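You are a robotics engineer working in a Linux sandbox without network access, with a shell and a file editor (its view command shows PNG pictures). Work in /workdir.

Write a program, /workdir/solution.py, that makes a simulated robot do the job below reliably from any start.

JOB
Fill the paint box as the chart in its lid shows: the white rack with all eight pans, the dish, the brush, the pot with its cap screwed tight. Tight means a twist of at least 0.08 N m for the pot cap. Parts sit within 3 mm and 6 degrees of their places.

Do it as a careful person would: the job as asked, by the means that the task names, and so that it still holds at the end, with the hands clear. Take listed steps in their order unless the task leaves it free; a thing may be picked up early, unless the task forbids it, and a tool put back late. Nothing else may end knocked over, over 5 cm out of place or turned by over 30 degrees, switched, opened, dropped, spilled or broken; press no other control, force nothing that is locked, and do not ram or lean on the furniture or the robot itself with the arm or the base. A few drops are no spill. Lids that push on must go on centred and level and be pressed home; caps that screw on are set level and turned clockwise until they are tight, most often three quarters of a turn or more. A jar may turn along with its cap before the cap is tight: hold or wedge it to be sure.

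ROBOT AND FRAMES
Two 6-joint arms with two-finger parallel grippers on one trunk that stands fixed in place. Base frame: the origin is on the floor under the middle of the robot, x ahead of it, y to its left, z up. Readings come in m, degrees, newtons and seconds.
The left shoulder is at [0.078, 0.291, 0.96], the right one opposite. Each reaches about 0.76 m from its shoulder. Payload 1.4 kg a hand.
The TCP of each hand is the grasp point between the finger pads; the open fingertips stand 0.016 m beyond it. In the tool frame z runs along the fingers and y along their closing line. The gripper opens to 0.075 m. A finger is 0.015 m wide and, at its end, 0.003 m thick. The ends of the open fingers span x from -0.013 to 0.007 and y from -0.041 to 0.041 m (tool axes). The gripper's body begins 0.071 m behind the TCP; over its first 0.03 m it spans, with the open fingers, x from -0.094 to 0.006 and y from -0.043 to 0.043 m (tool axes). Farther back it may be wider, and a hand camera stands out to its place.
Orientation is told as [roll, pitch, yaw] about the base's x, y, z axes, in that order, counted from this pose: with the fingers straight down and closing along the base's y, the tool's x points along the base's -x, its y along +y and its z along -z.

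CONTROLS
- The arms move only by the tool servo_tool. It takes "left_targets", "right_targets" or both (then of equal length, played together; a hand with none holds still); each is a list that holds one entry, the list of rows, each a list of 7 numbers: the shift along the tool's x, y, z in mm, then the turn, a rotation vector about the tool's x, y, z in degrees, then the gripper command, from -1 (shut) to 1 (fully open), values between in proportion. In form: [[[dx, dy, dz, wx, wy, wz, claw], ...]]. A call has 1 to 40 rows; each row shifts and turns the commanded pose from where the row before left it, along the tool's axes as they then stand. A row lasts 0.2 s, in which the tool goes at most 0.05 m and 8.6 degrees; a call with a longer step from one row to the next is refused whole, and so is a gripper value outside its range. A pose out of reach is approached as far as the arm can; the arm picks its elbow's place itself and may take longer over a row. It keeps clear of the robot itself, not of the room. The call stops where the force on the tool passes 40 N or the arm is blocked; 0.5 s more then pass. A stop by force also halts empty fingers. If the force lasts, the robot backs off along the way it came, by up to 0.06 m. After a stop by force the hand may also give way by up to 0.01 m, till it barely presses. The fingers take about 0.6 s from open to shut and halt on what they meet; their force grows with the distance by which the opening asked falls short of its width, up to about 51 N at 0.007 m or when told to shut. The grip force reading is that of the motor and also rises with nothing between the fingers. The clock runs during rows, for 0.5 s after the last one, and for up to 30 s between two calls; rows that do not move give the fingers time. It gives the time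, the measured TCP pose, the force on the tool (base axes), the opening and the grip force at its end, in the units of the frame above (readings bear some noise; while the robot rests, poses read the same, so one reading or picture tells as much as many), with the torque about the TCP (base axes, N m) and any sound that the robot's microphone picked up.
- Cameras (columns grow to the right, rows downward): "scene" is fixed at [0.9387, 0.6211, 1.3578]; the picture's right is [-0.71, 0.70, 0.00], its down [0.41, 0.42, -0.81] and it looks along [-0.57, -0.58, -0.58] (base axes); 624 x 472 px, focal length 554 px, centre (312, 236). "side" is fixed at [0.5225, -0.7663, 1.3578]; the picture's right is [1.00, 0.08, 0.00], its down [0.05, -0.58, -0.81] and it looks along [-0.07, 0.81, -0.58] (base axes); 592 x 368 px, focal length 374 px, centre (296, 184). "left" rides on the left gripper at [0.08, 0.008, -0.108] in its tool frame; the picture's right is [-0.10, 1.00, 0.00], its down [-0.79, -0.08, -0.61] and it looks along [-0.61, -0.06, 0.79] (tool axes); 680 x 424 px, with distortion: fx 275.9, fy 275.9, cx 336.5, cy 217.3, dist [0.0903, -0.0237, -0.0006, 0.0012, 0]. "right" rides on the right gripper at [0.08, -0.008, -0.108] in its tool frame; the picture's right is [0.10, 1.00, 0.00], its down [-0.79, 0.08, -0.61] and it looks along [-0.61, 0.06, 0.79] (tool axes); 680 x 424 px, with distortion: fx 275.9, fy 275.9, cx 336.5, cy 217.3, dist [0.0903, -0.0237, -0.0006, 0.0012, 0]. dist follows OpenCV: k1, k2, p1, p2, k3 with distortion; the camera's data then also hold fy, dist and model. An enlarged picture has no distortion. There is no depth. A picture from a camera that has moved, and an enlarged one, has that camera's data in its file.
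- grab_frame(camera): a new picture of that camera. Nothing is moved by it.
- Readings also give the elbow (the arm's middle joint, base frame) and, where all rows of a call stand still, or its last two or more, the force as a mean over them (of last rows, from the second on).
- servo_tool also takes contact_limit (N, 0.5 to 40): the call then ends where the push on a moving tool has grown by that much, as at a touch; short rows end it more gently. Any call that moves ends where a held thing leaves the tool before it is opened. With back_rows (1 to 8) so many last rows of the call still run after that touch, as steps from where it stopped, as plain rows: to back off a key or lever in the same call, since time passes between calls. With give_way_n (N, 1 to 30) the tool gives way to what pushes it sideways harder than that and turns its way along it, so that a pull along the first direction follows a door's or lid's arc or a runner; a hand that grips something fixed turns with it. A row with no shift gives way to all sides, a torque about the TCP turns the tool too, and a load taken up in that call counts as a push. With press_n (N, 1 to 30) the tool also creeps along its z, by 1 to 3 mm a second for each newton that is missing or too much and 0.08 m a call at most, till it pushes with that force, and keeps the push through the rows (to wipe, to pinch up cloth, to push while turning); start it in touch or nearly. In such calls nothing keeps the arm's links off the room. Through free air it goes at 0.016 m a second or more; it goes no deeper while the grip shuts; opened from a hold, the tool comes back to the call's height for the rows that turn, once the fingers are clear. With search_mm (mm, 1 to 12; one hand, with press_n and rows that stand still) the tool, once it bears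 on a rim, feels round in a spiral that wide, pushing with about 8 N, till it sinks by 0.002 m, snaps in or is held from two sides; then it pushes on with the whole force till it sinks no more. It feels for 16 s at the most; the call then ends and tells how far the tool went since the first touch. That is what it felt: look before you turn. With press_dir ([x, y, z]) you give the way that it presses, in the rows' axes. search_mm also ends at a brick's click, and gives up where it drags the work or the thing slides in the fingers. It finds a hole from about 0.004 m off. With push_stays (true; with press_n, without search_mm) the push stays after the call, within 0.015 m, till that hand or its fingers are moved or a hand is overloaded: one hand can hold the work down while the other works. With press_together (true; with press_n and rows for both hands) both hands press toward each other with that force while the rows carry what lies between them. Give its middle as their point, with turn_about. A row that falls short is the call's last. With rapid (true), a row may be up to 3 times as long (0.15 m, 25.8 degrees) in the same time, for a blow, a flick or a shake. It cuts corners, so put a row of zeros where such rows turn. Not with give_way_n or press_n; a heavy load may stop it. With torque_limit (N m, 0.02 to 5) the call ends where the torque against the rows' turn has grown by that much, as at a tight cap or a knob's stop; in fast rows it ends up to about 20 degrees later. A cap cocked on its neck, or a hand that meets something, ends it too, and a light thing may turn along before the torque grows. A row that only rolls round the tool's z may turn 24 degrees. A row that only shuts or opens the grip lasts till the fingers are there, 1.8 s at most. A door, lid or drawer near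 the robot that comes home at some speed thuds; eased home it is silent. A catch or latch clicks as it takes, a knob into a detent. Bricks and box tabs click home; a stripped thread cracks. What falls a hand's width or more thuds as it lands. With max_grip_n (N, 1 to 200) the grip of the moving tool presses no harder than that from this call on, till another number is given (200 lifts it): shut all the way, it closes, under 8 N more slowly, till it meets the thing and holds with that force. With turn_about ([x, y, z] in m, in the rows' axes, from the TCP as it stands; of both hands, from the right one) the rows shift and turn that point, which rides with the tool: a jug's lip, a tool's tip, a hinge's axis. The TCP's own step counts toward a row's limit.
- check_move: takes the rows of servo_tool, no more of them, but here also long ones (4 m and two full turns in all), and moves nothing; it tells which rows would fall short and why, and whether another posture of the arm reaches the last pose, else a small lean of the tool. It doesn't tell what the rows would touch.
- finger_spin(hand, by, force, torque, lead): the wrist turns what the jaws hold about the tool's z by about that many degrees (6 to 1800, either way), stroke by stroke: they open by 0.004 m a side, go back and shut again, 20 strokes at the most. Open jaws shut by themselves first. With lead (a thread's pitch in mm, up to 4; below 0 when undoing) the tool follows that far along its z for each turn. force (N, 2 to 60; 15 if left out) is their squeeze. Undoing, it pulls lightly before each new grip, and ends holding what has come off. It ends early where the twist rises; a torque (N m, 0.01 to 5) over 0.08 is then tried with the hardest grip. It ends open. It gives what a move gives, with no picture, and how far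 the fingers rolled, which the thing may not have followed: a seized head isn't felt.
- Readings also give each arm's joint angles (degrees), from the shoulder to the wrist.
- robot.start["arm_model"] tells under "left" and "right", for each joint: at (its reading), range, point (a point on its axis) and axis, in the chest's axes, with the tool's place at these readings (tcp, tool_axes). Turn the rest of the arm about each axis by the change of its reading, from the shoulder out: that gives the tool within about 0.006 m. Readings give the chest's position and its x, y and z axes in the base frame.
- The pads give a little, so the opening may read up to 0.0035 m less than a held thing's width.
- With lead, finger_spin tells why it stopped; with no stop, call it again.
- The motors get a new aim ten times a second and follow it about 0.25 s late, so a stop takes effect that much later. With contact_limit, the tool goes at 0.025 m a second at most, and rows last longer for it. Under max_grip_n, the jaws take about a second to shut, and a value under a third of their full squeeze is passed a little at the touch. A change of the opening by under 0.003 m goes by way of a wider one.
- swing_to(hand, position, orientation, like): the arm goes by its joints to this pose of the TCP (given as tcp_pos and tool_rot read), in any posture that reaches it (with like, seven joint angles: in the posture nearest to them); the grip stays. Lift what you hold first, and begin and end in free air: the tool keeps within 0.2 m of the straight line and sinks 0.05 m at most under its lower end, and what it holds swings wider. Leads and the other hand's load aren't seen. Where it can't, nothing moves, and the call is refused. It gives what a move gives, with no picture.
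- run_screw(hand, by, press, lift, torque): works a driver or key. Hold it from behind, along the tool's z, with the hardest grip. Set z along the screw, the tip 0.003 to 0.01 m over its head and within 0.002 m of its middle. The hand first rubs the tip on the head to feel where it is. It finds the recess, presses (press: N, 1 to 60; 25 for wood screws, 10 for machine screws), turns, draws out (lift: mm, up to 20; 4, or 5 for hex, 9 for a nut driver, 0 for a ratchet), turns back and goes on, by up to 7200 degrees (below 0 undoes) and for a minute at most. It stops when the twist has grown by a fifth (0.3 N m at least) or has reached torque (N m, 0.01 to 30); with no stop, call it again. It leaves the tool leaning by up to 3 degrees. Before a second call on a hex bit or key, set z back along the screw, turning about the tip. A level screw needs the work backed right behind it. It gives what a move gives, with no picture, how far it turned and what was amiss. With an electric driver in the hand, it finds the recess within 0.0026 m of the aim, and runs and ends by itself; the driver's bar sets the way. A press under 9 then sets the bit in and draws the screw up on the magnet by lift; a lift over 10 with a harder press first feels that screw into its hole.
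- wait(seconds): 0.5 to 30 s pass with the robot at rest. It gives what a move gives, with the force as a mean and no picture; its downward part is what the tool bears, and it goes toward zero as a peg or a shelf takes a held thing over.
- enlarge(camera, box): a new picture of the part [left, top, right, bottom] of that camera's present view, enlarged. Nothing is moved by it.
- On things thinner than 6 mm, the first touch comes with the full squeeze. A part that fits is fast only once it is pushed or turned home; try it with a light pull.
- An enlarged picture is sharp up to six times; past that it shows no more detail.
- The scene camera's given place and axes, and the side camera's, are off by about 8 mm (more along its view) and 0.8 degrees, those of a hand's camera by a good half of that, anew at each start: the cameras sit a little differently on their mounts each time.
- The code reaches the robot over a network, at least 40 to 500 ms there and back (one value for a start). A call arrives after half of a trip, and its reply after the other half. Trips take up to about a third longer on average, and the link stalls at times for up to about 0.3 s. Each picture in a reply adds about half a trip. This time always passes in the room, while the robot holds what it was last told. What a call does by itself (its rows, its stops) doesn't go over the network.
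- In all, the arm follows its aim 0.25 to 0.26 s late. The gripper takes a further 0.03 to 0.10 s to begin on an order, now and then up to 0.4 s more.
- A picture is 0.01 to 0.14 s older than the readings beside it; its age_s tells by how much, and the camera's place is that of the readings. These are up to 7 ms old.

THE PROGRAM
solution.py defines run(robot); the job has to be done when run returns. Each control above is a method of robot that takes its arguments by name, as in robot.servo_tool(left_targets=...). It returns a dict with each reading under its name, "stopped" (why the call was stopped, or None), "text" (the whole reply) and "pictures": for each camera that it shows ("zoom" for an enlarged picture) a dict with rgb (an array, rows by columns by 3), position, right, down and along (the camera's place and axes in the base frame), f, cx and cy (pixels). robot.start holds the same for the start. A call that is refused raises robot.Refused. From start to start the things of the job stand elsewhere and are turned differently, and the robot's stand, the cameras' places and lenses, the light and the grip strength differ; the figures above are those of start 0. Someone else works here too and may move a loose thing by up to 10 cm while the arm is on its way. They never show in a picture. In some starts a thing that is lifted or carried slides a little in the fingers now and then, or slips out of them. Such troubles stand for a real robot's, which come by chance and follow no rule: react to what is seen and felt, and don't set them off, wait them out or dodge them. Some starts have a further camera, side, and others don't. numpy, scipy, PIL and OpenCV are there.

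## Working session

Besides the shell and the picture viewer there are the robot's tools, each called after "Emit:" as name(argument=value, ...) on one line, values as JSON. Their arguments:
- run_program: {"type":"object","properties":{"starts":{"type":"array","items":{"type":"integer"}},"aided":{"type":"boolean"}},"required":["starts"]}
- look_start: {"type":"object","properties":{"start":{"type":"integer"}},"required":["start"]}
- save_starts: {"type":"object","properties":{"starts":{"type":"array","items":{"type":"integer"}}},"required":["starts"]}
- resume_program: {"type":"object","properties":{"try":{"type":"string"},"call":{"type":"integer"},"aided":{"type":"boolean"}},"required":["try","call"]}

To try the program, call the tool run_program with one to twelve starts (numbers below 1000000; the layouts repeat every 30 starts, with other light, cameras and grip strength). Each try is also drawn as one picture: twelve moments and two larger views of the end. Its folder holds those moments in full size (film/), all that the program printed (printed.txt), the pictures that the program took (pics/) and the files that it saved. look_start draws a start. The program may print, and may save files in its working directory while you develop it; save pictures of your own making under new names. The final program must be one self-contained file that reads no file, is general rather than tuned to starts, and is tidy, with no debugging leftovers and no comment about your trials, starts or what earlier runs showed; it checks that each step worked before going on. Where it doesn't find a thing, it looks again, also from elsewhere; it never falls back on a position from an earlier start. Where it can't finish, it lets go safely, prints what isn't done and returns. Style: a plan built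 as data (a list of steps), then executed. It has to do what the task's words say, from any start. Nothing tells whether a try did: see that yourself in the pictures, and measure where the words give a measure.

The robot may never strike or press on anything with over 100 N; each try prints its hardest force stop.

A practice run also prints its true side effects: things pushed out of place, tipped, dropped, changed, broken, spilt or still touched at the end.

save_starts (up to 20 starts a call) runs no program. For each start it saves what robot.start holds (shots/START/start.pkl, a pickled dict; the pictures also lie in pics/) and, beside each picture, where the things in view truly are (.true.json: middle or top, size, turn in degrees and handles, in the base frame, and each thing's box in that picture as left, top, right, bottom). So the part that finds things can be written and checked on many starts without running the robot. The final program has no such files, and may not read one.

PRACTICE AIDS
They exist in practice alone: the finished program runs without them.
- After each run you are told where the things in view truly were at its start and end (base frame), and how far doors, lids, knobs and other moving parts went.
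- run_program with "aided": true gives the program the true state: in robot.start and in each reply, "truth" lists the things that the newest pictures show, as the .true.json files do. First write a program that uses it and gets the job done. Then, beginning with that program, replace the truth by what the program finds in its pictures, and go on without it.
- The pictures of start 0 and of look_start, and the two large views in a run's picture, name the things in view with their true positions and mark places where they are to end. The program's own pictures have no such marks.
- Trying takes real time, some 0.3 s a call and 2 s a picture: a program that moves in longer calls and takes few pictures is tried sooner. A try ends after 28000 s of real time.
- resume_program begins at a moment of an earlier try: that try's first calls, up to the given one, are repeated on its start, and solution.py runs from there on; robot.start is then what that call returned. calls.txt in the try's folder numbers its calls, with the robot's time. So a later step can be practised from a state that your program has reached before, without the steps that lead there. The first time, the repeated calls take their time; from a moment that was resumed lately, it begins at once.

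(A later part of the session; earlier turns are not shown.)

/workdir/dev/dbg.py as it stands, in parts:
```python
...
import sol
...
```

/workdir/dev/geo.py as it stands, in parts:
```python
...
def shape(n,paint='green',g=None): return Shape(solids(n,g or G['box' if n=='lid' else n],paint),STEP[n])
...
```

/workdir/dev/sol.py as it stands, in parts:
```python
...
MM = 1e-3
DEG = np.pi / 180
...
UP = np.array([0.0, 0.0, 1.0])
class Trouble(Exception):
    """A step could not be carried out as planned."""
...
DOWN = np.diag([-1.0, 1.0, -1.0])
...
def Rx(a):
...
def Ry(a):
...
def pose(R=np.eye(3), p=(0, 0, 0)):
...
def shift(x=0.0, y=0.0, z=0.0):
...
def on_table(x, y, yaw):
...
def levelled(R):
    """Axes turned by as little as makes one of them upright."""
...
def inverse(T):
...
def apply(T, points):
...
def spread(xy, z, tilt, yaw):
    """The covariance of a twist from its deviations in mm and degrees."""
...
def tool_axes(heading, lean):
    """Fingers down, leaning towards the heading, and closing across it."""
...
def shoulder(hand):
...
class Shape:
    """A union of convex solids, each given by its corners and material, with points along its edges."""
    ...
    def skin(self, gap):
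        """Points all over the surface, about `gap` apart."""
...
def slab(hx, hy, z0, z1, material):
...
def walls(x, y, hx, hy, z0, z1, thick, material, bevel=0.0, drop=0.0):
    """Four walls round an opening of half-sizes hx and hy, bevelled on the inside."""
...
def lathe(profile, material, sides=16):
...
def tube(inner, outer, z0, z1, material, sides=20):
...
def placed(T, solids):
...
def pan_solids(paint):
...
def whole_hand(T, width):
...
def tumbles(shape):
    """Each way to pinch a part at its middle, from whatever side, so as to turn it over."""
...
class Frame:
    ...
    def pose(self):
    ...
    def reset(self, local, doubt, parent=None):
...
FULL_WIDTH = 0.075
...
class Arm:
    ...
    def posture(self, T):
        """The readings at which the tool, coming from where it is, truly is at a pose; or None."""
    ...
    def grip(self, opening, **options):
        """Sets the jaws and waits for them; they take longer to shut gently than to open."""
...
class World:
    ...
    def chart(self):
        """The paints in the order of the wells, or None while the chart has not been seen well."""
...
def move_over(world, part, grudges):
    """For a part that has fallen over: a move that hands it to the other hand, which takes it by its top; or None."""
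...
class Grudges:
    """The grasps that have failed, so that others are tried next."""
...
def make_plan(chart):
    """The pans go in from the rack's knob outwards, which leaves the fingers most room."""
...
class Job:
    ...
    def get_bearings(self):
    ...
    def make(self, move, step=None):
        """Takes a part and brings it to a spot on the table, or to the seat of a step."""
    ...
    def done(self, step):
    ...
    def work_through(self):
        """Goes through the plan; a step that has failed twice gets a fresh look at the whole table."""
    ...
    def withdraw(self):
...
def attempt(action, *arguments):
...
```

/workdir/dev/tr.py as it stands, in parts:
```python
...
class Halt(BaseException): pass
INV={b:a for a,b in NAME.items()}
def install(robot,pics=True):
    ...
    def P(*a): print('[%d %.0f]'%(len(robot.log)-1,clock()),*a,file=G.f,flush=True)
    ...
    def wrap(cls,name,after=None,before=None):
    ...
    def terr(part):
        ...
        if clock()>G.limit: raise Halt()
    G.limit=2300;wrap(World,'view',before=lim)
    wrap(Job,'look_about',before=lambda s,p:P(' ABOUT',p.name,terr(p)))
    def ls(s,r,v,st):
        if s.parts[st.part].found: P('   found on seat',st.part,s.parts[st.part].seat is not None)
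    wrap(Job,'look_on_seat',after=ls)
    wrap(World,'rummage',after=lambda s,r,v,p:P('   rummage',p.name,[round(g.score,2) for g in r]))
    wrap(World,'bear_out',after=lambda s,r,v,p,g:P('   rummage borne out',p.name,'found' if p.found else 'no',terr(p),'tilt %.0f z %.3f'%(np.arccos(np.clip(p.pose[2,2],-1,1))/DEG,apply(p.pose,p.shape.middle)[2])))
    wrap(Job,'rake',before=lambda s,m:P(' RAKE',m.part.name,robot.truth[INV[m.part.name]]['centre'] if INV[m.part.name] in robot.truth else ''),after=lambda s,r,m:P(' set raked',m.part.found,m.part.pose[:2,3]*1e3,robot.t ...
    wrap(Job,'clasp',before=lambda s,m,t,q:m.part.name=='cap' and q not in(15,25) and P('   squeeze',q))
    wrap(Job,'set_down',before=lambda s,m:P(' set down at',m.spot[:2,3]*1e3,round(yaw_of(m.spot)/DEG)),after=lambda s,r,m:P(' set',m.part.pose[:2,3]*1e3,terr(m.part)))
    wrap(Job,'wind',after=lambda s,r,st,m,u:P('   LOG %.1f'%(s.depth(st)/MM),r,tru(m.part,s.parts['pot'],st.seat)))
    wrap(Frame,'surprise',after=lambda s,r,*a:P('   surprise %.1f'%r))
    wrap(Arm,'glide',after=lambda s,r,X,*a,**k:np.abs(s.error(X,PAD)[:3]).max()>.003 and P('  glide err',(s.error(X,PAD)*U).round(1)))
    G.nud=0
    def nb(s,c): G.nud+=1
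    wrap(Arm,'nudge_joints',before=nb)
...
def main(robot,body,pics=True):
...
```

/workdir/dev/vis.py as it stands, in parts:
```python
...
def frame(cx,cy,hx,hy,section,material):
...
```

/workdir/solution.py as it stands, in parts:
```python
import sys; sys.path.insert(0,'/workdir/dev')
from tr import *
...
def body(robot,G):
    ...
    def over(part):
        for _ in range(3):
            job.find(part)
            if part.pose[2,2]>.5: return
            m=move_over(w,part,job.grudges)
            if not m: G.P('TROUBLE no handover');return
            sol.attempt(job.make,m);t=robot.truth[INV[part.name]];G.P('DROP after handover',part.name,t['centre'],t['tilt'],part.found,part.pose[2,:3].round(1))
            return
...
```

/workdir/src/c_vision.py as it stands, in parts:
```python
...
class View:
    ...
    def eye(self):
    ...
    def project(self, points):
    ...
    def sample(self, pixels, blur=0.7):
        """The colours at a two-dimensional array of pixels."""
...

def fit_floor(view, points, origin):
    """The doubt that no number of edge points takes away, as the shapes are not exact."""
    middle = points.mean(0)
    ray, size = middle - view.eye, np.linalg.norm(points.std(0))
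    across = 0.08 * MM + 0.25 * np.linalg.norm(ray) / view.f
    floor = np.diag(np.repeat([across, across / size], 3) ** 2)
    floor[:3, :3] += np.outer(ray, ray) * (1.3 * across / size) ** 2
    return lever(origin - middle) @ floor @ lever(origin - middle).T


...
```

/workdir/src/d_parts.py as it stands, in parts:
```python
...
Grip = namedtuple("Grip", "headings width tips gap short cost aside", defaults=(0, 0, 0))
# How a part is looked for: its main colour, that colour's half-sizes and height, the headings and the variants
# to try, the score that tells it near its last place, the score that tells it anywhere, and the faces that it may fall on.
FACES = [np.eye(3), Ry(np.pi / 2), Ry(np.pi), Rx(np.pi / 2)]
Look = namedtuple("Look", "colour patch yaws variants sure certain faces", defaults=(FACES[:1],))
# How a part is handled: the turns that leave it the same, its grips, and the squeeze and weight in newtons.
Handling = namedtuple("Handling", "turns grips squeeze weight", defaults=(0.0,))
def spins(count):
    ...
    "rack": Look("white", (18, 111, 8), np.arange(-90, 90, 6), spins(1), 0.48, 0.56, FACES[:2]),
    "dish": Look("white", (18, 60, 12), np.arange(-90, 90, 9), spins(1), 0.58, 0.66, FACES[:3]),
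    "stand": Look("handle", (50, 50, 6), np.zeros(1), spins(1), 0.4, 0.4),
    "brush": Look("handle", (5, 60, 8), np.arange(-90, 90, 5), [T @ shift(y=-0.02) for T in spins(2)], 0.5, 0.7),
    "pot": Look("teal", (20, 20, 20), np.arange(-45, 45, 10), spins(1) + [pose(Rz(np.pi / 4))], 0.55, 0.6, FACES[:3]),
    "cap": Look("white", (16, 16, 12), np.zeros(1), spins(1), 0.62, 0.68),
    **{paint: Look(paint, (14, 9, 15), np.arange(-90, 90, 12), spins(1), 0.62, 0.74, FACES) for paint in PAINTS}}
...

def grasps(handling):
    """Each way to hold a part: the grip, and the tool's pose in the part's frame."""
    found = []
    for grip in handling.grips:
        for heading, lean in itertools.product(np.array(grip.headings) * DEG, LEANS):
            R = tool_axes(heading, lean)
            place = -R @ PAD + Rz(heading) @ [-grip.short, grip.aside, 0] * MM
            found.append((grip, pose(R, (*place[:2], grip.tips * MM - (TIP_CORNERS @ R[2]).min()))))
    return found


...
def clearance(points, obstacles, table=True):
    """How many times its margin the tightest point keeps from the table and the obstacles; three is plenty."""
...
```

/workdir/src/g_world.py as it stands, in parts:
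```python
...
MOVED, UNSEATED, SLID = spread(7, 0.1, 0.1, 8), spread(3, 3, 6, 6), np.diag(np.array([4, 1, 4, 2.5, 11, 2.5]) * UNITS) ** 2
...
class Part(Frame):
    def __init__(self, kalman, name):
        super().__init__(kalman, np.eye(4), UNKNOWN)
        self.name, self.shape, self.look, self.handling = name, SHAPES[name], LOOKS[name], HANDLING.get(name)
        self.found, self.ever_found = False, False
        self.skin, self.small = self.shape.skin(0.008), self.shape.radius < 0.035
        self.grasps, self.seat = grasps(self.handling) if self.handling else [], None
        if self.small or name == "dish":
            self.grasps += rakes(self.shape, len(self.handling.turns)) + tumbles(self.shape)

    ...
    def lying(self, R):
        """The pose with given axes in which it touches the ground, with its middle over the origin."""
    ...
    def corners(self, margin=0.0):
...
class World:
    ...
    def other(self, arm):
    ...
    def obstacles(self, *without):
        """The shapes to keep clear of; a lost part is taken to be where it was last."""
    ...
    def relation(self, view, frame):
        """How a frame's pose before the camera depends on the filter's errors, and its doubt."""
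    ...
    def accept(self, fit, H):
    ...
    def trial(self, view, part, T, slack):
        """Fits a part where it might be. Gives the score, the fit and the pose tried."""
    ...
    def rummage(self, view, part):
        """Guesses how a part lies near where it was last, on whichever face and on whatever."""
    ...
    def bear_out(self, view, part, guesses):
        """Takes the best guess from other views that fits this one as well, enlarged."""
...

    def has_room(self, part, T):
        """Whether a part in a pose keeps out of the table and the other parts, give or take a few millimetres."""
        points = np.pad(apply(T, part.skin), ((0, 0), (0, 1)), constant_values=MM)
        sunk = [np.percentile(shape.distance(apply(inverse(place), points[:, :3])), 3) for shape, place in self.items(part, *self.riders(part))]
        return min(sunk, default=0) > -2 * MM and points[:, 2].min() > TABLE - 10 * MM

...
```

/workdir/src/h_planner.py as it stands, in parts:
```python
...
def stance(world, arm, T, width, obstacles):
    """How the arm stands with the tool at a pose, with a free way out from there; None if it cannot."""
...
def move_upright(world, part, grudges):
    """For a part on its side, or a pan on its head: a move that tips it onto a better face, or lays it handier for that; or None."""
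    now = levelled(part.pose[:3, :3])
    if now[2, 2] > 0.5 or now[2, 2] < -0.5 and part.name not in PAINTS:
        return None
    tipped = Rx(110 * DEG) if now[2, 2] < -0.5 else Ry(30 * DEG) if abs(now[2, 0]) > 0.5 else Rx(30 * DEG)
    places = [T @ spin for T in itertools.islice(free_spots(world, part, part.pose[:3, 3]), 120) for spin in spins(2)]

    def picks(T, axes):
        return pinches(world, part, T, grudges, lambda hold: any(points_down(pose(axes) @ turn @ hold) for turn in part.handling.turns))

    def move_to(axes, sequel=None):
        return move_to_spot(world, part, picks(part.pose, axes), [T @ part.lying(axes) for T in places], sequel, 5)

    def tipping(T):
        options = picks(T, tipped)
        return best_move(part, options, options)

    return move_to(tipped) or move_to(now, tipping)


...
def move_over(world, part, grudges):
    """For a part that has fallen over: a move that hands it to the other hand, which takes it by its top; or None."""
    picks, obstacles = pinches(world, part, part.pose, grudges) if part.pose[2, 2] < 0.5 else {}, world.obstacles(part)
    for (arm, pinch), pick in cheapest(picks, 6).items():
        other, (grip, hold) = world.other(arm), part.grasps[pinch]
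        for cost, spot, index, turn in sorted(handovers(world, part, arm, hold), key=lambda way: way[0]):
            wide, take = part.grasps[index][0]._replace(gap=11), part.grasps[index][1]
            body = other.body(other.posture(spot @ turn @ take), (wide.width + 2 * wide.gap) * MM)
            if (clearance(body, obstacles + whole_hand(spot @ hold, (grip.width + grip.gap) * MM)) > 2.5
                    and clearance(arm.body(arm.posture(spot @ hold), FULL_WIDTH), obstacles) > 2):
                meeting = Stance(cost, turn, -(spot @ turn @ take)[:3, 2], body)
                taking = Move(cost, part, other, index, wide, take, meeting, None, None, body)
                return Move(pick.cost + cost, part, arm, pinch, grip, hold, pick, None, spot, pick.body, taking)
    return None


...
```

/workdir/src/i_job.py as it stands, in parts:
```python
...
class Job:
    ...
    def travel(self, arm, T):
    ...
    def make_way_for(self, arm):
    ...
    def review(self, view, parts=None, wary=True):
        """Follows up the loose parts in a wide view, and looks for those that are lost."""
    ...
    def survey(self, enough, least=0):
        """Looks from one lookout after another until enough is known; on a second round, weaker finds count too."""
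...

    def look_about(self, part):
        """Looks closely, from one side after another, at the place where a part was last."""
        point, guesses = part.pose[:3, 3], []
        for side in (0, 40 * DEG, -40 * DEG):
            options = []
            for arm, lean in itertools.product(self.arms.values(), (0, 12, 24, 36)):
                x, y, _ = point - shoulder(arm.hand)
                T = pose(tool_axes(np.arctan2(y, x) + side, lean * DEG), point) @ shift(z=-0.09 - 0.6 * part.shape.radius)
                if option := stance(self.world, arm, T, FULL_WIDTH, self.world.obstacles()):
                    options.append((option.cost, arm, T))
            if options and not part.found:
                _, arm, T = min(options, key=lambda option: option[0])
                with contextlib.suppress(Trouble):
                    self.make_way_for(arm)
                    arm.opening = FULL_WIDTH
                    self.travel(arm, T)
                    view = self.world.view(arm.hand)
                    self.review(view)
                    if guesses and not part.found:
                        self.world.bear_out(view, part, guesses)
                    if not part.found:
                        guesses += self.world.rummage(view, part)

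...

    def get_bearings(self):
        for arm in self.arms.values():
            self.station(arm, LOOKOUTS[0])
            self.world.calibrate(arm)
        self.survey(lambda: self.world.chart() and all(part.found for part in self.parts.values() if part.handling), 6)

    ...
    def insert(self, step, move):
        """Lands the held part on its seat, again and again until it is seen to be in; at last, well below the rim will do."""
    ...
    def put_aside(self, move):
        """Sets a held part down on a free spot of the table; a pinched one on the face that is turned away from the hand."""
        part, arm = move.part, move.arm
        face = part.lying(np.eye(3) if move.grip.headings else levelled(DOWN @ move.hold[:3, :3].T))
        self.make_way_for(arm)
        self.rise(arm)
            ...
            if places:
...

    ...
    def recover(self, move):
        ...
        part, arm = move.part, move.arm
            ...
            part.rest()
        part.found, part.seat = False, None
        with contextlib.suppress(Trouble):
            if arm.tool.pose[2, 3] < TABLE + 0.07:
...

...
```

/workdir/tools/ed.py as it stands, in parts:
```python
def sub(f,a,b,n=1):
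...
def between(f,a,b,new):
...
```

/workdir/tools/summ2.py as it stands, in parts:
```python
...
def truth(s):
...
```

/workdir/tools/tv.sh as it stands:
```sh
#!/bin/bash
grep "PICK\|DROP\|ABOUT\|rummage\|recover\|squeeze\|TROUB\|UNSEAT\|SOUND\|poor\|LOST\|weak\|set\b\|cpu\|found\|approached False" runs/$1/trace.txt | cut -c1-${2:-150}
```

```bash
cd /workdir && cp -r src src_old9 && python - <<'E'
import sys; sys.path.insert(0,'tools')
from ed import *
# vision
sub('src/c_vision.py','''def fit_floor(view''','''def looks_plain(view, shape, T):
    """Whether the middle of a shape's upper or under side, whichever is up, shows no edges."""
    x, y = np.meshgrid(*[np.arange(-half, half, 2 * MM) for half in 0.3 * (shape.high - shape.low)[:2]])
    top = np.full(x.shape, shape.high[2] if T[2, 2] > 0 else shape.low[2])
    grey = view.sample(view.project(apply(T, np.dstack([x, y, top])))).sum(2)
    return np.percentile(np.hypot(*np.gradient(grey)), 90) < 0.1 * grey.mean()


def fit_floor(view''')
# parts
sub('src/d_parts.py','''# How a part is looked for: its main colour, that colour's half-sizes and height, the headings and the variants
# to try, the score that tells it near its last place, the score that tells it anywhere, and the faces that it may fall on.
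FACES = [np.eye(3), Ry(np.pi / 2), Ry(np.pi), Rx(np.pi / 2)]
Look = namedtuple("Look", "colour patch yaws variants sure certain faces", defaults=(FACES[:1],))
''','''# The axes of a part that stands upright, lies on its side, stands on its head, and stands on its end.
FACES = [np.eye(3), Ry(np.pi / 2), Ry(np.pi), Rx(np.pi / 2)]
# How a part is looked for: its main colour, that colour's half-sizes and height, the headings and the variants
# to try, the score that tells it near its last place, the score that tells it anywhere, the faces that it may
# fall on, and for a hollow part which side is plain: 1 for its top, -1 for its underside.
Look = namedtuple("Look", "colour patch yaws variants sure certain faces plain", defaults=(FACES[:1], 0))
''')
sub('src/d_parts.py','0.58, 0.66, FACES[:3]),','0.58, 0.66, FACES[:3], -1),')
sub('src/d_parts.py','0.55, 0.6, FACES[:3]),','0.55, 0.6, FACES[:3], -1),')
sub('src/d_parts.py','spins(1), 0.62, 0.68),','spins(1), 0.62, 0.68, plain=1),')
sub('src/d_parts.py','''def grasps(handling):''','''def face_for(up):
    """The face that a part lies on, given the upward direction in its own frame."""
    return FACES[np.argmax([up[2], abs(up[0]), -up[2], abs(up[1])])]


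def grasps(handling):''')
# world
sub('src/g_world.py','self.found, self.ever_found = False, False','self.found, self.ever_found, self.upset = False, False, False')
sub('src/g_world.py','''    def has_room(self''','''    def tell_side(self, view, part):
        """Tells from a view, enlarged, whether a hollow part is upright or on its head; false if the view does not show it."""
        view, slack = self.view(view.name, part.corners(0.012)), MOVED + spread(0, 2, 1, 0)
        turned = part.pose @ shift(*part.shape.middle) @ pose(Ry(np.pi)) @ shift(*-part.shape.middle)
        for T, plain in zip(sorted((part.pose, turned), key=lambda T: -T[2, 2] * part.look.plain), (True, False)):
            fit = self.trial(view, part, T, slack)[1]
            if fit.quality > part.look.sure and fit.shown > 0.8 and looks_plain(view, part.shape, fit.pose) == plain:
                part.reset(T, slack)
                return self.accept(fit, self.relation(view, part)[0])
        return False

    def has_room(self''')
# planner
sub('src/h_planner.py','''    now = levelled(part.pose[:3, :3])
''','''    now = face_for(part.pose[2, :3])
''')
between('src/h_planner.py','''            wide, take = part.grasps[index][0]._replace(gap=11)''','''                meeting =''','''            wide, take = part.grasps[index][0]._replace(gap=11), part.grasps[index][1]
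            body = np.vstack([other.body(other.posture(spot @ turn @ take), (wide.width + gap) * MM) for gap in (0, 2 * wide.gap)])
            if (clearance(body, obstacles + whole_hand(spot @ hold, (grip.width + grip.gap) * MM)) > 2.5
                    and clearance(arm.body(arm.posture(spot @ hold), FULL_WIDTH), obstacles) > 2):
''')
# job
sub('src/i_job.py','part.lying(np.eye(3) if move.grip.headings else levelled(DOWN @ move.hold[:3, :3].T))','part.lying(face_for(UP if move.grip.headings else -move.hold[:3, 2]))')
between('src/i_job.py','    def look_about(self, part):','    def get_bearings','''    def close_views(self, part):
        """Views of the place where a part was last, from one side after another."""
        point = part.pose[:3, 3]
        for side in (0, 40 * DEG, -40 * DEG):
            options = []
            for arm, lean in itertools.product(self.arms.values(), (0, 12, 24, 36)):
                x, y, _ = point - shoulder(arm.hand)
                T = pose(tool_axes(np.arctan2(y, x) + side, lean * DEG), point) @ shift(z=-0.09 - 0.6 * part.shape.radius)
                if option := stance(self.world, arm, T, FULL_WIDTH, self.world.obstacles()):
                    options.append((option.cost, arm, T))
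            if options:
                _, arm, T = min(options, key=lambda option: option[0])
                with contextlib.suppress(Trouble):
                    self.make_way_for(arm)
                    arm.opening = FULL_WIDTH
                    self.travel(arm, T)
                    yield self.world.view(arm.hand)

    def look_about(self, part):
        """Looks closely for a lost part near its last place; however it lies, two views have to agree."""
        guesses = []
        for view in self.close_views(part):
            self.review(view)
            if guesses and not part.found:
                self.world.bear_out(view, part, guesses)
            if part.found:
                return
            guesses += self.world.rummage(view, part)

    def find(self, *parts):
        """Searches for those of some parts that are lost, or lie in something that is, and sees which way up they are."""
        for part in parts:
            if part.home is not None and part.found:
                self.find(part.home)
            while not part.found and self.searches[part] < 2:
                self.searches[part] += 1
                if part.ever_found:
                    self.look_about(part)
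                self.survey(lambda: part.found)
            if not part.found:
                raise Trouble(f"the {part.name} is not to be seen")
            if part.upset and part.look.plain and part.parent is None and abs(part.pose[2, 2]) > 0.7:
                any(self.world.tell_side(view, part) for view in self.close_views(part))
            self.searches[part], part.upset = 0, False

''')
sub('src/i_job.py','''        part.found, part.seat = False, None
        with''','''        part.found, part.seat, part.upset = False, None, True
        with''')
sub('dev/tr.py',"    wrap(Job,'rake',","    wrap(World,'tell_side',after=lambda s,r,v,p:P('   side found',p.name,r,'up %.2f'%p.pose[2,2],terr(p)))\n    wrap(Job,'rake',")
E
python tools/build.py; (timeout 500 python tools/p8.py 1 2 3 6 > /tmp/o1 2>&1 & timeout 500 python tools/p5.py 2 4 5 7 > /tmp/o2 2>&1; wait); cut -c1-190 /tmp/o1 /tmp/o2
```

```text
2415 lines
2 pot [ 0.  0. -1.] [ 0.46 -0.33]: pot:r40/-0 HAND at [0.36 0.   0.96] q [ 22.  28. 132. -70.  22.  46.] q [ 25.   6. 149. -53.  33. -56.] w40 lean -10 3s
2 pot [0. 1. 0.] [ 0.47 -0.32]: pot:r40/-36 SEAT 4s
2 cap [ 0.  0. -1.] [ 0.46 -0.37]: cap:r37/-0 HAND at [0.36 0.01 0.96] q [ 22.  28. 132. -70.  22.  46.] q [ 25.   6. 149. -52.  32. -56.] w37 lean -10 5s
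2 dish [ 0.  0. -1.] [ 0.62 -0.34]: dis:r36/-20 HAND at [0.36 0.01 0.96] q [ 24.  21. 139. -70.  24.   1.] q [ 19.  13. 128. -13.  33.  54.] w46 lean 8 1s
2 dish [-1.  0.  0.] [ 0.53 -0.32]: **no way to bring the dish to its place** 2s
3 pot [ 0.  0. -1.] [ 0.63 -0.32]: pot:r40/30 HAND at [ 0.48 -0.    0.96] q [ 18.  41. 117. -68.  38.  91.] q [ 16.  32. 120. -62.  26.   1.] w40 lean 0 1s
3 pot [0. 1. 0.] [ 0.55 -0.31]: pot:r40/52>-38@0.44,-0.09(14) pot:l40/24 SEAT 5s
3 cap [ 0.  0. -1.] [ 0.57 -0.31]: cap:r37/-10 HAND at [0.47 0.01 0.96] q [ 19.  34. 120. -65.  19. -44.] q [ 14.  34. 117. -58.  27.  42.] w37 lean 8 3s
3 dish [ 0.  0. -1.] [ 0.44 -0.21]: dis:r36/-0 HAND at [0.47 0.01 0.96] q [ 17.  43. 103. -56.  17.  46.] q [ 18.  23. 124. -41.  25. -60.] w46 lean -10 1s
3 dish [-1.  0.  0.] [ 0.44 -0.22]: dis:r46/-40 SEAT 0s
6 pot [ 0.  0. -1.] [ 0.63 -0.37]: pot:r40/30 HAND at [ 0.36 -0.    0.96] q [ 26.  10. 137. -31.  49.  72.] q [ 21.  15. 145. -65.  30.   6.] w40 lean -20 3s
6 pot [0. 1. 0.] [ 0.54 -0.32]: pot:r40/-40 SEAT 5s
6 cap [ 0.  0. -1.] [ 0.4 -0.4]: cap:r37/-0 HAND at [0.35 0.01 0.96] q [ 23.  27. 134. -71.  22.  46.] q [ 25.   4. 151. -53.  33. -56.] w37 lean -10 5s
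6 dish [ 0.  0. -1.] [ 0.48 -0.36]: dis:r36/30 HAND at [0.36 0.   0.96] q [ 26.  10. 137. -31.  49.  72.] q [ 21.  15. 145. -65.  29.   6.] w46 lean -20 1s
6 dish [-1.  0.  0.] [ 0.47 -0.36]: **no way to bring the dish to its place** 2s
4 black [0. 1. 0.] [0.33 0.08]: bla:l30/-20>40@0.36,0.09(5) bla:l19/8 SEAT 2s
4 red [-1.  0.  0.] [0.54 0.43]: red:l19/-0>-0@0.42,0.38(8) red:l19/-40>50@0.41,0.36(12) red:l19/8 SEAT 3s
4 purple [ 0.  0. -1.] [0.32 0.37]: pur:l30/-30>40@0.41,0.39(5) pur:l30/-20>40@0.43,0.39(5) pur:l30/0 SEAT 3s
5 yellow [0. 1. 0.] [0.49 0.23]: yel:l30/40>-20@0.48,0.21(5) yel:l19/24 SEAT 1s
Traceback (most recent call last):
  File "/workdir/tools/p5.py", line 17, in <module>
    line+='>%.0f@%.2f,%.2f(%.0f)'%(ln(m.spot@m.place.turn@m.hold),*m.spot[:2,3],m.cost);m.part.reset(m.spot,spread(1,1,1,1));m.part.rest()
                                             ^^^^^^^^^^^^
AttributeError: 'NoneType' object has no attribute 'turn'
```

```bash
cd /workdir && cat > tools/wrap_flip.py <<'E'
import sys; sys.path.insert(0,'/workdir/dev')
from tr import *
SOLIDS={'pot':slab(19.9, 19.9, 0.8, 20.1, "teal") + tube(11.6, 14.5, 20.1, 27.8, "teal"),
 'cap':lathe([(18.6, 0.8), (18.6, 10.7), (18.4, 11.5)], "white", 32),
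 'dish':slab(16.3, 58.2, 0.8, 2.3, "hollow")+[s for y in (-40.1,0,40.1) for s in walls(0, y, 16.3, 18.1, 0.8, 15.8, 1.8, "white")],
 **{p:pan_solids(p) for p in PAINTS}}
def body(robot,G):
    sol.ATTEMPTS=3;G.limit=1700
    job=Job(robot);job.get_bearings();w=job.world;job.plan=G.plan=make_plan(w.chart())
    def flip(name):
        part=job.parts[name];old=part.shape,part.grasps;F=part.lying(Ry(np.pi));job.find(part)
        if name=='dish': part.grasps=grasps(part.handling._replace(grips=[Grip((90,),36,7.5,6,40)]))+tumbles(part.shape)
        part.shape=Shape(placed(F,SOLIDS[name]),2);part.skin=part.shape.skin(.008);part.reset(part.pose@inverse(F),spread(1,1,1,1))
        od=w.detect;w.detect=lambda v,p,*a,**k:None if p is part and p.pose[2,2]<0 else od(v,p,*a,**k)
        try:
            for _ in range(2):
                m=move_over(w,part,job.grudges)
                if not m: G.P('TROUBLE no handover');break
                job.make(m)
                if part.pose[2,2]>0: break
        finally: part.shape,part.grasps=old;part.skin=part.shape.skin(.008);part.reset(part.pose@F,spread(1,1,1,1));part.found=True;w.detect=od
        t=robot.truth[INV[part.name]];G.P('DROP after handover',part.name,t['centre'],t['tilt'])
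    pan=min(PAINTS,key=lambda p:abs(job.parts[p].pose[0,3]-.43));names=[pan,'dish','pot','cap']
    for name in names: sol.attempt(flip,name)
    job.plan=G.plan=[s for s in job.plan if s.part in names];job.grudges=Grudges()
    for n in names: p=job.parts[n];p.found=False;p.upset=True;p.reset(on_table(*(p.pose[:2,3]+.015),0),spread(2,1,1,3))
    sol.move_upright=lambda *a:None
    job.screw_on=lambda step:setattr(job.parts['cap'],'seat',step.seat)
    job.work_through();job.withdraw();print([(s.part,job.done(s)) for s in job.plan])
def run(robot): main(robot,body)
E
cp tools/wrap_flip.py solution.py
```

```text
(no output)
```

Emit:
run_program(starts=[276,277,304,305], aided=true)

```text
start 276: the program ran to its end; ended at 1025 s after 432 calls; force stops 0; side effects: none; picture: runs/034_start276/film.png
truly, at the start (base frame, m): paint box middle [0.433, -0.184, 0.773], turned -91.0 degrees; pan rack middle [0.508, 0.083, 0.774], turned -90.0 degrees; yellow paint pan middle [0.435, 0.058, 0.768], turned 40.0 degrees; orange paint pan middle [0.371, 0.003, 0.768], turned -74.0 degrees; red paint pan middle [0.439, 0.169, 0.768], turned 99.0 degrees; pink paint pan middle [0.338, 0.084, 0.768], turned -70.0 degrees; purple paint pan middle [0.307, 0.183, 0.768], turned 39.0 degrees; blue paint pan middle [0.346, 0.134, 0.768], turned 101.0 degrees; green paint pan middle [0.32, -0.16, 0.768], turned -36.0 degrees; black paint pan middle [0.389, 0.202, 0.768], turned -110.0 degrees; mixing dish middle [0.506, -0.428, 0.768], turned 59.0 degrees; water pot middle [0.634, -0.374, 0.774], turned -163.0 degrees; paint brush middle [0.317, -0.35, 0.766], turned -99.0 degrees; pot cap middle [0.397, -0.401, 0.766], turned -14.0 degrees; paint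 box lid middle [0.546, -0.187, 0.836], turned to 110.0 degrees (shut 0.0, open 110.0); folded glasses middle [0.578, 0.02, 0.781], turned -86.0 degrees
truly, at the end (base frame, m): paint box middle [0.433, -0.184, 0.773], turned -91.0 degrees; pan rack middle [0.508, 0.083, 0.774], turned -90.0 degrees; yellow paint pan middle [0.508, 0.18, 0.772], turned -90.0 degrees; orange paint pan middle [0.371, 0.003, 0.768], turned -74.0 degrees; red paint pan middle [0.439, 0.169, 0.768], turned 99.0 degrees; pink paint pan middle [0.338, 0.084, 0.768], turned -70.0 degrees; purple paint pan middle [0.307, 0.183, 0.768], turned 39.0 degrees; blue paint pan middle [0.346, 0.134, 0.768], turned 101.0 degrees; green paint pan middle [0.32, -0.16, 0.768], turned -36.0 degrees; black paint pan middle [0.389, 0.202, 0.768], turned -110.0 degrees; mixing dish middle [0.425, -0.214, 0.776], turned 89.0 degrees; water pot middle [0.414, -0.099, 0.782], turned -2.0 degrees; paint brush middle [0.317, -0.35, 0.766], turned -99.0 degrees; pot cap middle [0.414, -0.099, 0.799], turned -46.0 degrees; gold star middle [0.39, -0.59, 0.782], turned -91.0 degrees; turntable middle [0.51, -0.595, 0.858], turned -87.0 degrees
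truly, parts that move: paint box lid turns from 0 (shut) to 110 (open) degrees: 110 at the start, 110 to 110 on the way, 110 at the end
[('yellow', np.True_), ('dish', np.True_), ('pot', np.True_), ('cap', np.True_)]

start 277: the program ran to its end; ended at 1505 s after 566 calls; force stops 0; side effects: none; picture: runs/034_start277/film.png
truly, at the start (base frame, m): paint box middle [0.624, -0.055, 0.773], turned -95.0 degrees; pan rack middle [0.64, 0.25, 0.774], turned -86.0 degrees; yellow paint pan middle [0.57, 0.216, 0.768], turned 28.0 degrees; orange paint pan middle [0.499, 0.096, 0.768], turned 63.0 degrees; red paint pan middle [0.552, 0.348, 0.768], turned -2.0 degrees; pink paint pan middle [0.485, 0.033, 0.768], turned 166.0 degrees; purple paint pan middle [0.524, 0.265, 0.768], turned -26.0 degrees; blue paint pan middle [0.475, 0.207, 0.768], turned -122.0 degrees; green paint pan middle [0.698, 0.292, 0.768], turned 123.0 degrees; black paint pan middle [0.572, 0.154, 0.768], turned 164.0 degrees; mixing dish middle [0.6, -0.269, 0.768], turned 74.0 degrees; water pot middle [0.487, -0.048, 0.774], turned -161.0 degrees; paint brush middle [0.513, -0.218, 0.766], turned -89.0 degrees; pot cap middle [0.463, -0.139, 0.766], turned -11.0 degrees; paint box lid middle [0.736, -0.065, 0.836], turned to 110.0 degrees (shut 0.0, open 110.0)
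truly, at the end (base frame, m): paint box middle [0.623, -0.055, 0.773], turned -95.0 degrees; pan rack middle [0.641, 0.25, 0.774], turned -86.0 degrees; yellow paint pan middle [0.57, 0.216, 0.768], turned 28.0 degrees; orange paint pan middle [0.496, 0.093, 0.768], turned 61.0 degrees; red paint pan middle [0.552, 0.348, 0.768], turned -2.0 degrees; pink paint pan middle [0.485, 0.033, 0.768], turned 166.0 degrees; purple paint pan middle [0.524, 0.265, 0.768], turned -26.0 degrees; blue paint pan middle [0.644, 0.204, 0.772], turned 94.0 degrees; green paint pan middle [0.698, 0.292, 0.768], turned 123.0 degrees; black paint pan middle [0.588, 0.18, 0.768], turned 130.0 degrees; mixing dish middle [0.612, -0.084, 0.776], turned 85.0 degrees; water pot middle [0.498, -0.014, 0.774], turned -77.0 degrees; paint brush middle [0.513, -0.218, 0.766], turned -89.0 degrees; pot cap middle [0.498, -0.014, 0.792], turned -136.0 degrees; gold star middle [0.54, -0.44, 0.782], turned -91.0 degrees; cross beam middle [0.51, -0.585, 0.765], turned -86.0 degrees
truly, parts that move: paint box lid turns from 0 (shut) to 110 (open) degrees: 110 at the start, 110 to 110 on the way, 110 at the end
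[('blue', np.True_), ('dish', np.True_), ('pot', np.True_), ('cap', False)]

start 304: the program ran to its end; ended at 1042 s after 446 calls; force stops 0; side effects: none; picture: runs/034_start304/film.png
truly, at the start (base frame, m): paint box middle [0.459, 0.016, 0.773], turned -90.0 degrees; pan rack middle [0.49, 0.301, 0.774], turned -89.0 degrees; yellow paint pan middle [0.371, 0.387, 0.768], turned 148.0 degrees; orange paint pan middle [0.324, 0.26, 0.768], turned 34.0 degrees; red paint pan middle [0.548, 0.419, 0.768], turned 0.0 degrees; pink paint pan middle [0.392, 0.19, 0.768], turned -62.0 degrees; purple paint pan middle [0.318, 0.369, 0.768], turned 27.0 degrees; blue paint pan middle [0.379, 0.323, 0.768], turned 21.0 degrees; green paint pan middle [0.385, 0.255, 0.768], turned -31.0 degrees; black paint pan middle [0.337, 0.087, 0.768], turned 15.0 degrees; mixing dish middle [0.463, -0.225, 0.768], turned 74.0 degrees; water pot middle [0.341, -0.003, 0.774], turned 76.0 degrees; paint brush middle [0.339, -0.191, 0.766], turned -96.0 degrees; pot cap middle [0.573, -0.218, 0.766], turned -65.0 degrees; paint box lid middle [0.572, 0.017, 0.836], turned to 110.0 degrees (shut 0.0, open 110.0); folded glasses middle [0.578, 0.22, 0.781], turned -86.0 degrees
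truly, at the end (base frame, m): paint box middle [0.459, 0.016, 0.773], turned -90.0 degrees; pan rack middle [0.489, 0.302, 0.774], turned -89.0 degrees; yellow paint pan middle [0.371, 0.387, 0.768], turned 148.0 degrees; orange paint pan middle [0.324, 0.26, 0.768], turned 34.0 degrees; red paint pan middle [0.548, 0.419, 0.768], turned 0.0 degrees; pink paint pan middle [0.488, 0.322, 0.772], turned 91.0 degrees; purple paint pan middle [0.318, 0.369, 0.768], turned 27.0 degrees; blue paint pan middle [0.379, 0.323, 0.768], turned 21.0 degrees; green paint pan middle [0.385, 0.255, 0.768], turned -31.0 degrees; black paint pan middle [0.337, 0.087, 0.768], turned 15.0 degrees; mixing dish middle [0.452, -0.014, 0.776], turned -90.0 degrees; water pot middle [0.438, 0.1, 0.782], turned -90.0 degrees; paint brush middle [0.339, -0.191, 0.766], turned -96.0 degrees; pot cap middle [0.438, 0.1, 0.799], turned 75.0 degrees; gold star middle [0.39, -0.39, 0.782], turned -91.0 degrees; cross beam middle [0.36, -0.535, 0.765], turned -86.0 degrees
truly, parts that move: paint box lid turns from 0 (shut) to 110 (open) degrees: 110 at the start, 110 to 110 on the way, 110 at the end
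[('pink', np.True_), ('dish', np.True_), ('pot', np.True_), ('cap', np.True_)]

start 305: the program ran to its end; ended at 1215 s after 459 calls; force stops 0; side effects: none; picture: runs/034_start305/film.png
truly, at the start (base frame, m): paint box middle [0.606, -0.106, 0.773], turned -90.0 degrees; pan rack middle [0.636, 0.227, 0.774], turned -83.0 degrees; yellow paint pan middle [0.481, 0.233, 0.768], turned -65.0 degrees; orange paint pan middle [0.493, 0.095, 0.768], turned -159.0 degrees; red paint pan middle [0.553, 0.264, 0.768], turned 176.0 degrees; pink paint pan middle [0.48, -0.088, 0.768], turned 97.0 degrees; purple paint pan middle [0.503, -0.035, 0.768], turned 108.0 degrees; blue paint pan middle [0.505, 0.314, 0.768], turned 175.0 degrees; green paint pan middle [0.448, 0.135, 0.768], turned -29.0 degrees; black paint pan middle [0.547, 0.183, 0.768], turned 150.0 degrees; mixing dish middle [0.606, -0.343, 0.768], turned -7.0 degrees; water pot middle [0.729, -0.351, 0.774], turned 73.0 degrees; paint brush middle [0.515, -0.304, 0.766], turned -89.0 degrees; pot cap middle [0.467, -0.298, 0.766], turned -79.0 degrees; gold star middle [0.54, -0.49, 0.782], turned -91.0 degrees; paint box lid middle [0.719, -0.106, 0.836], turned to 110.0 degrees (shut 0.0, open 110.0)
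truly, at the end (base frame, m): paint box middle [0.605, -0.107, 0.773], turned -90.0 degrees; pan rack middle [0.636, 0.227, 0.774], turned -83.0 degrees; yellow paint pan middle [0.481, 0.233, 0.768], turned -65.0 degrees; orange paint pan middle [0.493, 0.095, 0.768], turned -159.0 degrees; red paint pan middle [0.553, 0.264, 0.768], turned 176.0 degrees; pink paint pan middle [0.48, -0.088, 0.768], turned 97.0 degrees; purple paint pan middle [0.503, -0.035, 0.768], turned 108.0 degrees; blue paint pan middle [0.505, 0.314, 0.768], turned 175.0 degrees; green paint pan middle [0.644, 0.156, 0.772], turned 96.0 degrees; black paint pan middle [0.547, 0.183, 0.768], turned 150.0 degrees; mixing dish middle [0.598, -0.136, 0.776], turned -90.0 degrees; water pot middle [0.584, -0.022, 0.782], turned 90.0 degrees; paint brush middle [0.515, -0.304, 0.766], turned -89.0 degrees; pot cap middle [0.584, -0.022, 0.8], turned -45.0 degrees; gold star middle [0.54, -0.49, 0.782], turned -91.0 degrees; cross beam middle [0.51, -0.635, 0.765], turned -86.0 degrees
truly, parts that move: paint box lid turns from 0 (shut) to 110 (open) degrees: 110 at the start, 110 to 110 on the way, 110 at the end
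[('green', np.True_), ('dish', np.True_), ('pot', np.True_), ('cap', np.True_)]
```

```bash
cd /workdir; tools/tv.sh 034_start277 170 | awk '/PICK/{p=1} p'; for s in 276 304 305; do echo == $s; grep "DROP\|TROUB\|side f\|ABOUT\|SOUND" runs/034_start$s/trace.txt | cut -c1-120; done
```

```text
[26 66] PICK blue left w 19.0 lean 170 cost 1.3 -1.0 HANDOVER q [ 13.  45.  87.  40.  87. -19.]
[46 121]  recover blue None
[48 133]  set down at [495. -90.] 15
[58 157]  set [494.52 -91.58] err [ 8.5  3.4 -0.1] z 0.768 tilt 180
[60 160] DROP after handover blue [0.486, -0.095, 0.768] 180
[60 160] PICK dish right w 36.2 lean 160 cost 5.5 -1.0 HANDOVER q [-7. 73. 40. 66. 72. 99.]
[81 217]  recover dish None
[87 239] DROP after handover dish [0.558, 0.045, 0.83] 93
[87 239] PICK pot right w 39.8 lean -170 cost 2.5 -1.0 HANDOVER q [ 30.  64.  50.  70. 101.  99.]
[91 261]    poor dish 0.04 0.68
[91 261]    LOST dish q0.04 c1.00 s0.68 err [-22.8   9.3 -85.7] z 0.830 tilt 93
[108 307]    poor pot 0.15 1.00
[114 318]  recover pot None
[116 330]  set down at [480. -30.] 30
[126 354]  set [477.24 -27.08] err [-9.8 20.9 10.9] z 0.774 tilt 0
[128 358]    found pot [477. -27.] err [-9.8 20.8 10.6] z 0.774 tilt 0
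[128 358] DROP after handover pot [0.487, -0.048, 0.774] 0
[128 358] PICK cap right w 37.2 lean -170 cost 1.4 -1.0 HANDOVER q [22. 48. 82. 42. 93.  6.]
[147 421]  recover cap None
[149 433]  set down at [480. 150.] -90
[158 454]    poor black 0.00 0.54
[159 454]  set [481.18 148.31] err [ 18.2 287.3  -0. ] z 0.766 tilt 0
[161 460]    poor black 0.06 0.83
[161 460]    LOST black q0.06 c0.44 s0.83 err [6.5 2.5 0.8] z 0.768 tilt 0
[162 460]    found black [595. 185.] err [ 23.5  30.6 -35.7] z 0.768 tilt 0
[162 460]    found cap [481. 148.] err [ 17.9 287.5   0. ] z 0.766 tilt 0
[162 460] DROP after handover cap [0.463, -0.139, 0.766] 0
[162 460]  ABOUT blue err [ 23.5  17.7 -15. ] z 0.768 tilt 180
[165 472]    found pot [480. -23.] err [-7.1 24.6 10.7] z 0.774 tilt 0
[165 472]    found cap [480. 149.] err [ 17.1 287.5  -0. ] z 0.766 tilt 0
[165 472]    rummage blue [np.float64(0.98), np.float64(0.98), np.float64(0.98), np.float64(0.98), np.float64(0.97), np.float64(0.97)]
[169 481]    rummage borne out blue found err [9.5 3.5 0.7] z 0.768 tilt 180 tilt 178 z 0.765
[169 481] PICK blue right w 19.0 lean 170 cost 3.3 -1.0 HANDOVER q [25. 59. 62. 52. 91.  9.]
[192 541]  recover blue None
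[194 552]  set down at [465. -90.] -75
[204 577]  set [464.51 -88.91] err [-21.5   6.1 -89.9] z 0.768 tilt 180
[206 581]    found blue [464. -89.] err [-21.5   5.7 -89.8] z 0.768 tilt 180
[206 581] PICK blue left w 19 lean 36 cost 4.5 3.3  q [ 40.  55.  72.  23.  70. -30.]
[231 633]  ABOUT dish err [-7.8 24.3 78. ] z 0.830 tilt 93
[234 637]    rummage dish [np.float64(0.77), np.float64(0.77), np.float64(0.74), np.float64(0.74), np.float64(0.74), np.float64(0.72)]
[236 650]    found dish [562. 150.] err [  4.2 105.4 -27.6] z 0.830 tilt 93
[239 656]    side found dish True up -1.00 err [  5.3 105.3 -28. ] z 0.830 tilt 93
[239 656] PICK dish left w 36.2 lean 160 cost 3.6 -1.0 HANDOVER q [17. 56. 67. 37. 91.  1.]
[260 710]  recover dish None
[262 721]  set down at [ 600. -240.] -60
[272 745]    weak brush q0.46 c0.93 s0.63 err [ 8.6  3.4 -0.4] z 0.766 tilt 15
[272 745]  set [ 601.23 -239.66] err [10.2  4.3  0.8] z 0.768 tilt 0
[274 750]    found dish [ 601. -240.] err [10.1  4.4  0.8] z 0.768 tilt 0
[277 759]    side found dish True up 1.00 err [9.2 4.4 0.9] z 0.768 tilt 0
[277 759] PICK dish right w 46 lean 36 cost 5.3 3.6  q [ 14.  65.  50.  55. 126.  70.]
[305 816]    side found pot True up -1.00 err [ 8.3  1.9 -0.3] z 0.774 tilt 180
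[305 816] PICK pot right w 39.8 lean -160 cost 1.8 -1.0 HANDOVER q [34. 50. 78. 35. 92.  3.]
[320 857]    poor pot 0.11 1.00
[323 863]  recover pot None
[325 875]  set down at [480. -30.] 30
[335 898]  set [478.66 -31.9 ] err [8.7 3.1 0.7] z 0.774 tilt 0
[337 902]    found pot [479. -32.] err [8.6 3.  0.7] z 0.774 tilt 0
[342 919]    side found pot True up 1.00 err [9.8 1.6 0.6] z 0.774 tilt 0
[342 919] PICK pot left w 40 lean 36 cost 4.3 4.1  q [ 36.  48.  87.  13.  76. -21.]
[371 985]    side found cap True up -1.00 err [7.7 1.5 0. ] z 0.766 tilt 180
[371 985] PICK cap left w 37.2 lean -170 cost 1.4 -1.0 HANDOVER q [21. 49. 81. 42. 91.  5.]
[392 1038]  recover cap None
[394 1049]  set down at [480. -30.] -30
[404 1073]  set [482.44 -31.94] err [7.4 4.1 0. ] z 0.766 tilt 0
[406 1076]    found cap [482. -32.] err [7.4 4.2 0. ] z 0.766 tilt 0
[409 1085]    side found cap True up 1.00 err [8.8 3.6 0. ] z 0.766 tilt 0
[409 1085] PICK cap left w 37 lean 42 cost 3.4 5.9  q [ 33.  49.  87.  11.  63. -35.]
[423 1125]    poor pot 0.27 0.88
[423 1125]  recover cap the cap or the pot is not where it should be
[424 1128]  set down at [480. -30.] 30
[435 1150] TROUBLE the cap or the pot is not where it should be
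[435 1150]  ABOUT cap err [ 7.2  2.1 -0. ] z 0.792 tilt 0
[438 1164]    rummage cap [np.float64(0.78), np.float64(0.78), np.float64(0.78), np.float64(0.78), np.float64(0.78), np.float64(0.78)]
[441 1170]    rummage borne out cap no err [ 7.2  2.1 -0. ] z 0.792 tilt 0 tilt 0 z 0.766
[441 1170]    rummage cap [np.float64(0.56), np.float64(0.56), np.float64(0.56), np.float64(0.56), np.float64(0.56), np.float64(0.56)]
[444 1181]    rummage borne out cap no err [ 7.2  2.1 -0. ] z 0.792 tilt 0 tilt 0 z 0.766
[444 1181]    rummage cap [np.float64(0.75), np.float64(0.75), np.float64(0.75), np.float64(0.75), np.float64(0.75), np.float64(0.75)]
[460 1219]    found cap [522. -18.] err [27.5 35.1 -0. ] z 0.792 tilt 0
[464 1228]    side found cap False up 1.00 err [27.5 35.1 -0. ] z 0.792 tilt 0
[467 1234]    side found cap False up 1.00 err [27.5 35.1 -0. ] z 0.792 tilt 0
[470 1242]    side found cap False up 1.00 err [27.5 35.1 -0. ] z 0.792 tilt 0
[470 1242] PICK cap left w 37 lean 36 cost 4.4 7.8  q [36. 52. 80. 13. 93.  4.]
[473 1257]    poor cap 0.02 1.00
[473 1257]    LOST cap q0.02 c0.25 s1.00 err [27.6 35.2 -0. ] z 0.792 tilt 0
[473 1257]  approached False err [27.6 35.2 -0. ] z 0.792 tilt 0
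[473 1257]  ABOUT cap err [27.6 35.2 -0. ] z 0.792 tilt 0
[476 1269]    rummage cap [np.float64(0.51), np.float64(0.51), np.float64(0.51), np.float64(0.51), np.float64(0.51), np.float64(0.51)]
[479 1276]    rummage borne out cap no err [25.7 30.2 -0. ] z 0.792 tilt 0 tilt 0 z 0.766
[479 1276]    rummage cap [np.float64(0.53), np.float64(0.53), np.float64(0.53), np.float64(0.53), np.float64(0.53), np.float64(0.53)]
[482 1286]    rummage borne out cap found err [10.2  3.5  0. ] z 0.792 tilt 0 tilt 1 z 0.790
[482 1286] PICK cap left w 37 lean 36 cost 4.4 7.9  q [39. 50. 78. 17. 91. -0.]
[496 1324]    poor pot 0.09 0.97
[496 1324]  recover cap the cap or the pot is not where it should be
[497 1328]  set down at [480. -30.] -75
[507 1348] TROUBLE the cap or the pot is not where it should be
[523 1386]    found cap [525. -19.] err [28.3 34.3 -0. ] z 0.792 tilt 0
[527 1396]    side found cap False up 1.00 err [28.3 34.3 -0. ] z 0.792 tilt 0
[530 1401]    side found cap False up 1.00 err [28.3 34.3 -0. ] z 0.792 tilt 0
[533 1409]    side found cap False up 1.00 err [28.3 34.3 -0. ] z 0.792 tilt 0
[533 1409] PICK cap right w 37 lean 46 cost 5.2 7.8  q [ 32.  45. 101. -10.  92.   1.]
[535 1418]    poor cap 0.07 1.00
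[535 1418]    LOST cap q0.07 c0.73 s1.00 err [28.2 34.4 -0. ] z 0.792 tilt 0
[535 1418]  approached False err [28.2 34.4 -0. ] z 0.792 tilt 0
[535 1418]  ABOUT cap err [28.2 34.4 -0. ] z 0.792 tilt 0
[537 1423]    rummage cap [np.float64(0.54), np.float64(0.54), np.float64(0.54), np.float64(0.54), np.float64(0.54), np.float64(0.54)]
[540 1430]    rummage borne out cap no err [28.3 34.6 -0. ] z 0.792 tilt 0 tilt 0 z 0.766
[540 1430]    rummage cap [np.float64(0.53), np.float64(0.53), np.float64(0.53), np.float64(0.53), np.float64(0.53), np.float64(0.53)]
[543 1440]    rummage borne out cap found err [ 9.8  2.9 -0. ] z 0.792 tilt 0 tilt 0 z 0.790
[543 1440] PICK cap right w 37 lean 50 cost 5.6 8.2  q [ 34.  37. 112. -14. 110.  17.]
[554 1470]    poor pot 0.10 0.98
[554 1470]  recover cap the cap or the pot is not where it should be
[555 1475]  set down at [480. -30.] 30
[565 1497] TROUBLE the cap or the pot is not where it should be
[566 1505] cpu 173
== 276
[52 117] DROP after handover yellow [0.414, -0.028, 0.768] 180
[91 219] DROP after handover dish [0.416, 0.067, 0.768] 180
[125 312] DROP after handover pot [0.328, 0.033, 0.774] 180
[164 410] DROP after handover cap [0.326, -0.028, 0.766] 180
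[164 410]  ABOUT yellow err [ 18.2  12.6 -45. ] z 0.768 tilt 180
[227 551]    side found dish True up -1.00 err [ 4.3 -2.4  0. ] z 0.768 tilt 180
[267 655]    side found dish True up 1.00 err [ 5.2 -1.1  0.2] z 0.768 tilt 0
[293 714]    side found pot True up -1.00 err [ 3.  -1.3  0.1] z 0.774 tilt 180
[329 806]    side found pot True up 1.00 err [ 3.2 -1.3 -0.3] z 0.774 tilt 0
[355 852]    side found cap True up -1.00 err [ 3.4 -1.7 -0. ] z 0.766 tilt 180
[393 947]    side found cap True up 1.00 err [ 3.2 -4.7  0. ] z 0.766 tilt 0
== 304
[55 124] DROP after handover pink [0.362, -0.061, 0.768] 180
[90 215] DROP after handover dish [0.397, 0.178, 0.768] 180
[130 317] DROP after handover pot [0.341, -0.003, 0.774] 0
[166 413] DROP after handover cap [0.573, -0.218, 0.766] 0
[166 413]  ABOUT pink err [ 23.9  16.6 -90. ] z 0.768 tilt 180
[244 589]    side found dish True up -1.00 err [ 8.6  2.7 -0.1] z 0.768 tilt 180
[278 672]    side found dish True up 1.00 err [  37.8 -326.7  -30.5] z 0.768 tilt 180
[302 723]    side found pot True up -1.00 err [21.7 35.1 44.6] z 0.774 tilt 0
[341 826]    side found pot True up 1.00 err [7.8 0.8 0.2] z 0.774 tilt 0
[368 872]    side found cap True up -1.00 err [ 7.8  2.3 -0. ] z 0.766 tilt 180
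[408 968]    side found cap True up 1.00 err [9.8 2.1 0. ] z 0.766 tilt 0
== 305
[64 164] DROP after handover green [0.456, -0.032, 0.768] 180
[99 263] DROP after handover dish [0.526, 0.058, 0.77] 180
[132 363] DROP after handover pot [0.729, -0.351, 0.774] 0
[170 475] DROP after handover cap [0.467, -0.298, 0.766] 0
[170 475]  ABOUT green err [11.8 17.2  0. ] z 0.768 tilt 180
[245 665]  ABOUT dish err [13.1 16.5 45. ] z 0.770 tilt 180
[255 689]    side found dish True up -1.00 err [-2.4  0.6  0.2] z 0.770 tilt 180
[297 803]    side found dish True up 1.00 err [-3.4  1.1 -0. ] z 0.768 tilt 0
[327 868]    side found pot True up -1.00 err [-3.1  3.3  0.3] z 0.774 tilt 180
[364 977]    side found pot True up 1.00 err [-3.5  1.7  0.1] z 0.774 tilt 0
[390 1036]    side found cap True up -1.00 err [-1.4  3.4  0. ] z 0.766 tilt 180
[427 1144]    side found cap True up 1.00 err [-3.   1.6 -0. ] z 0.766 tilt 0
```

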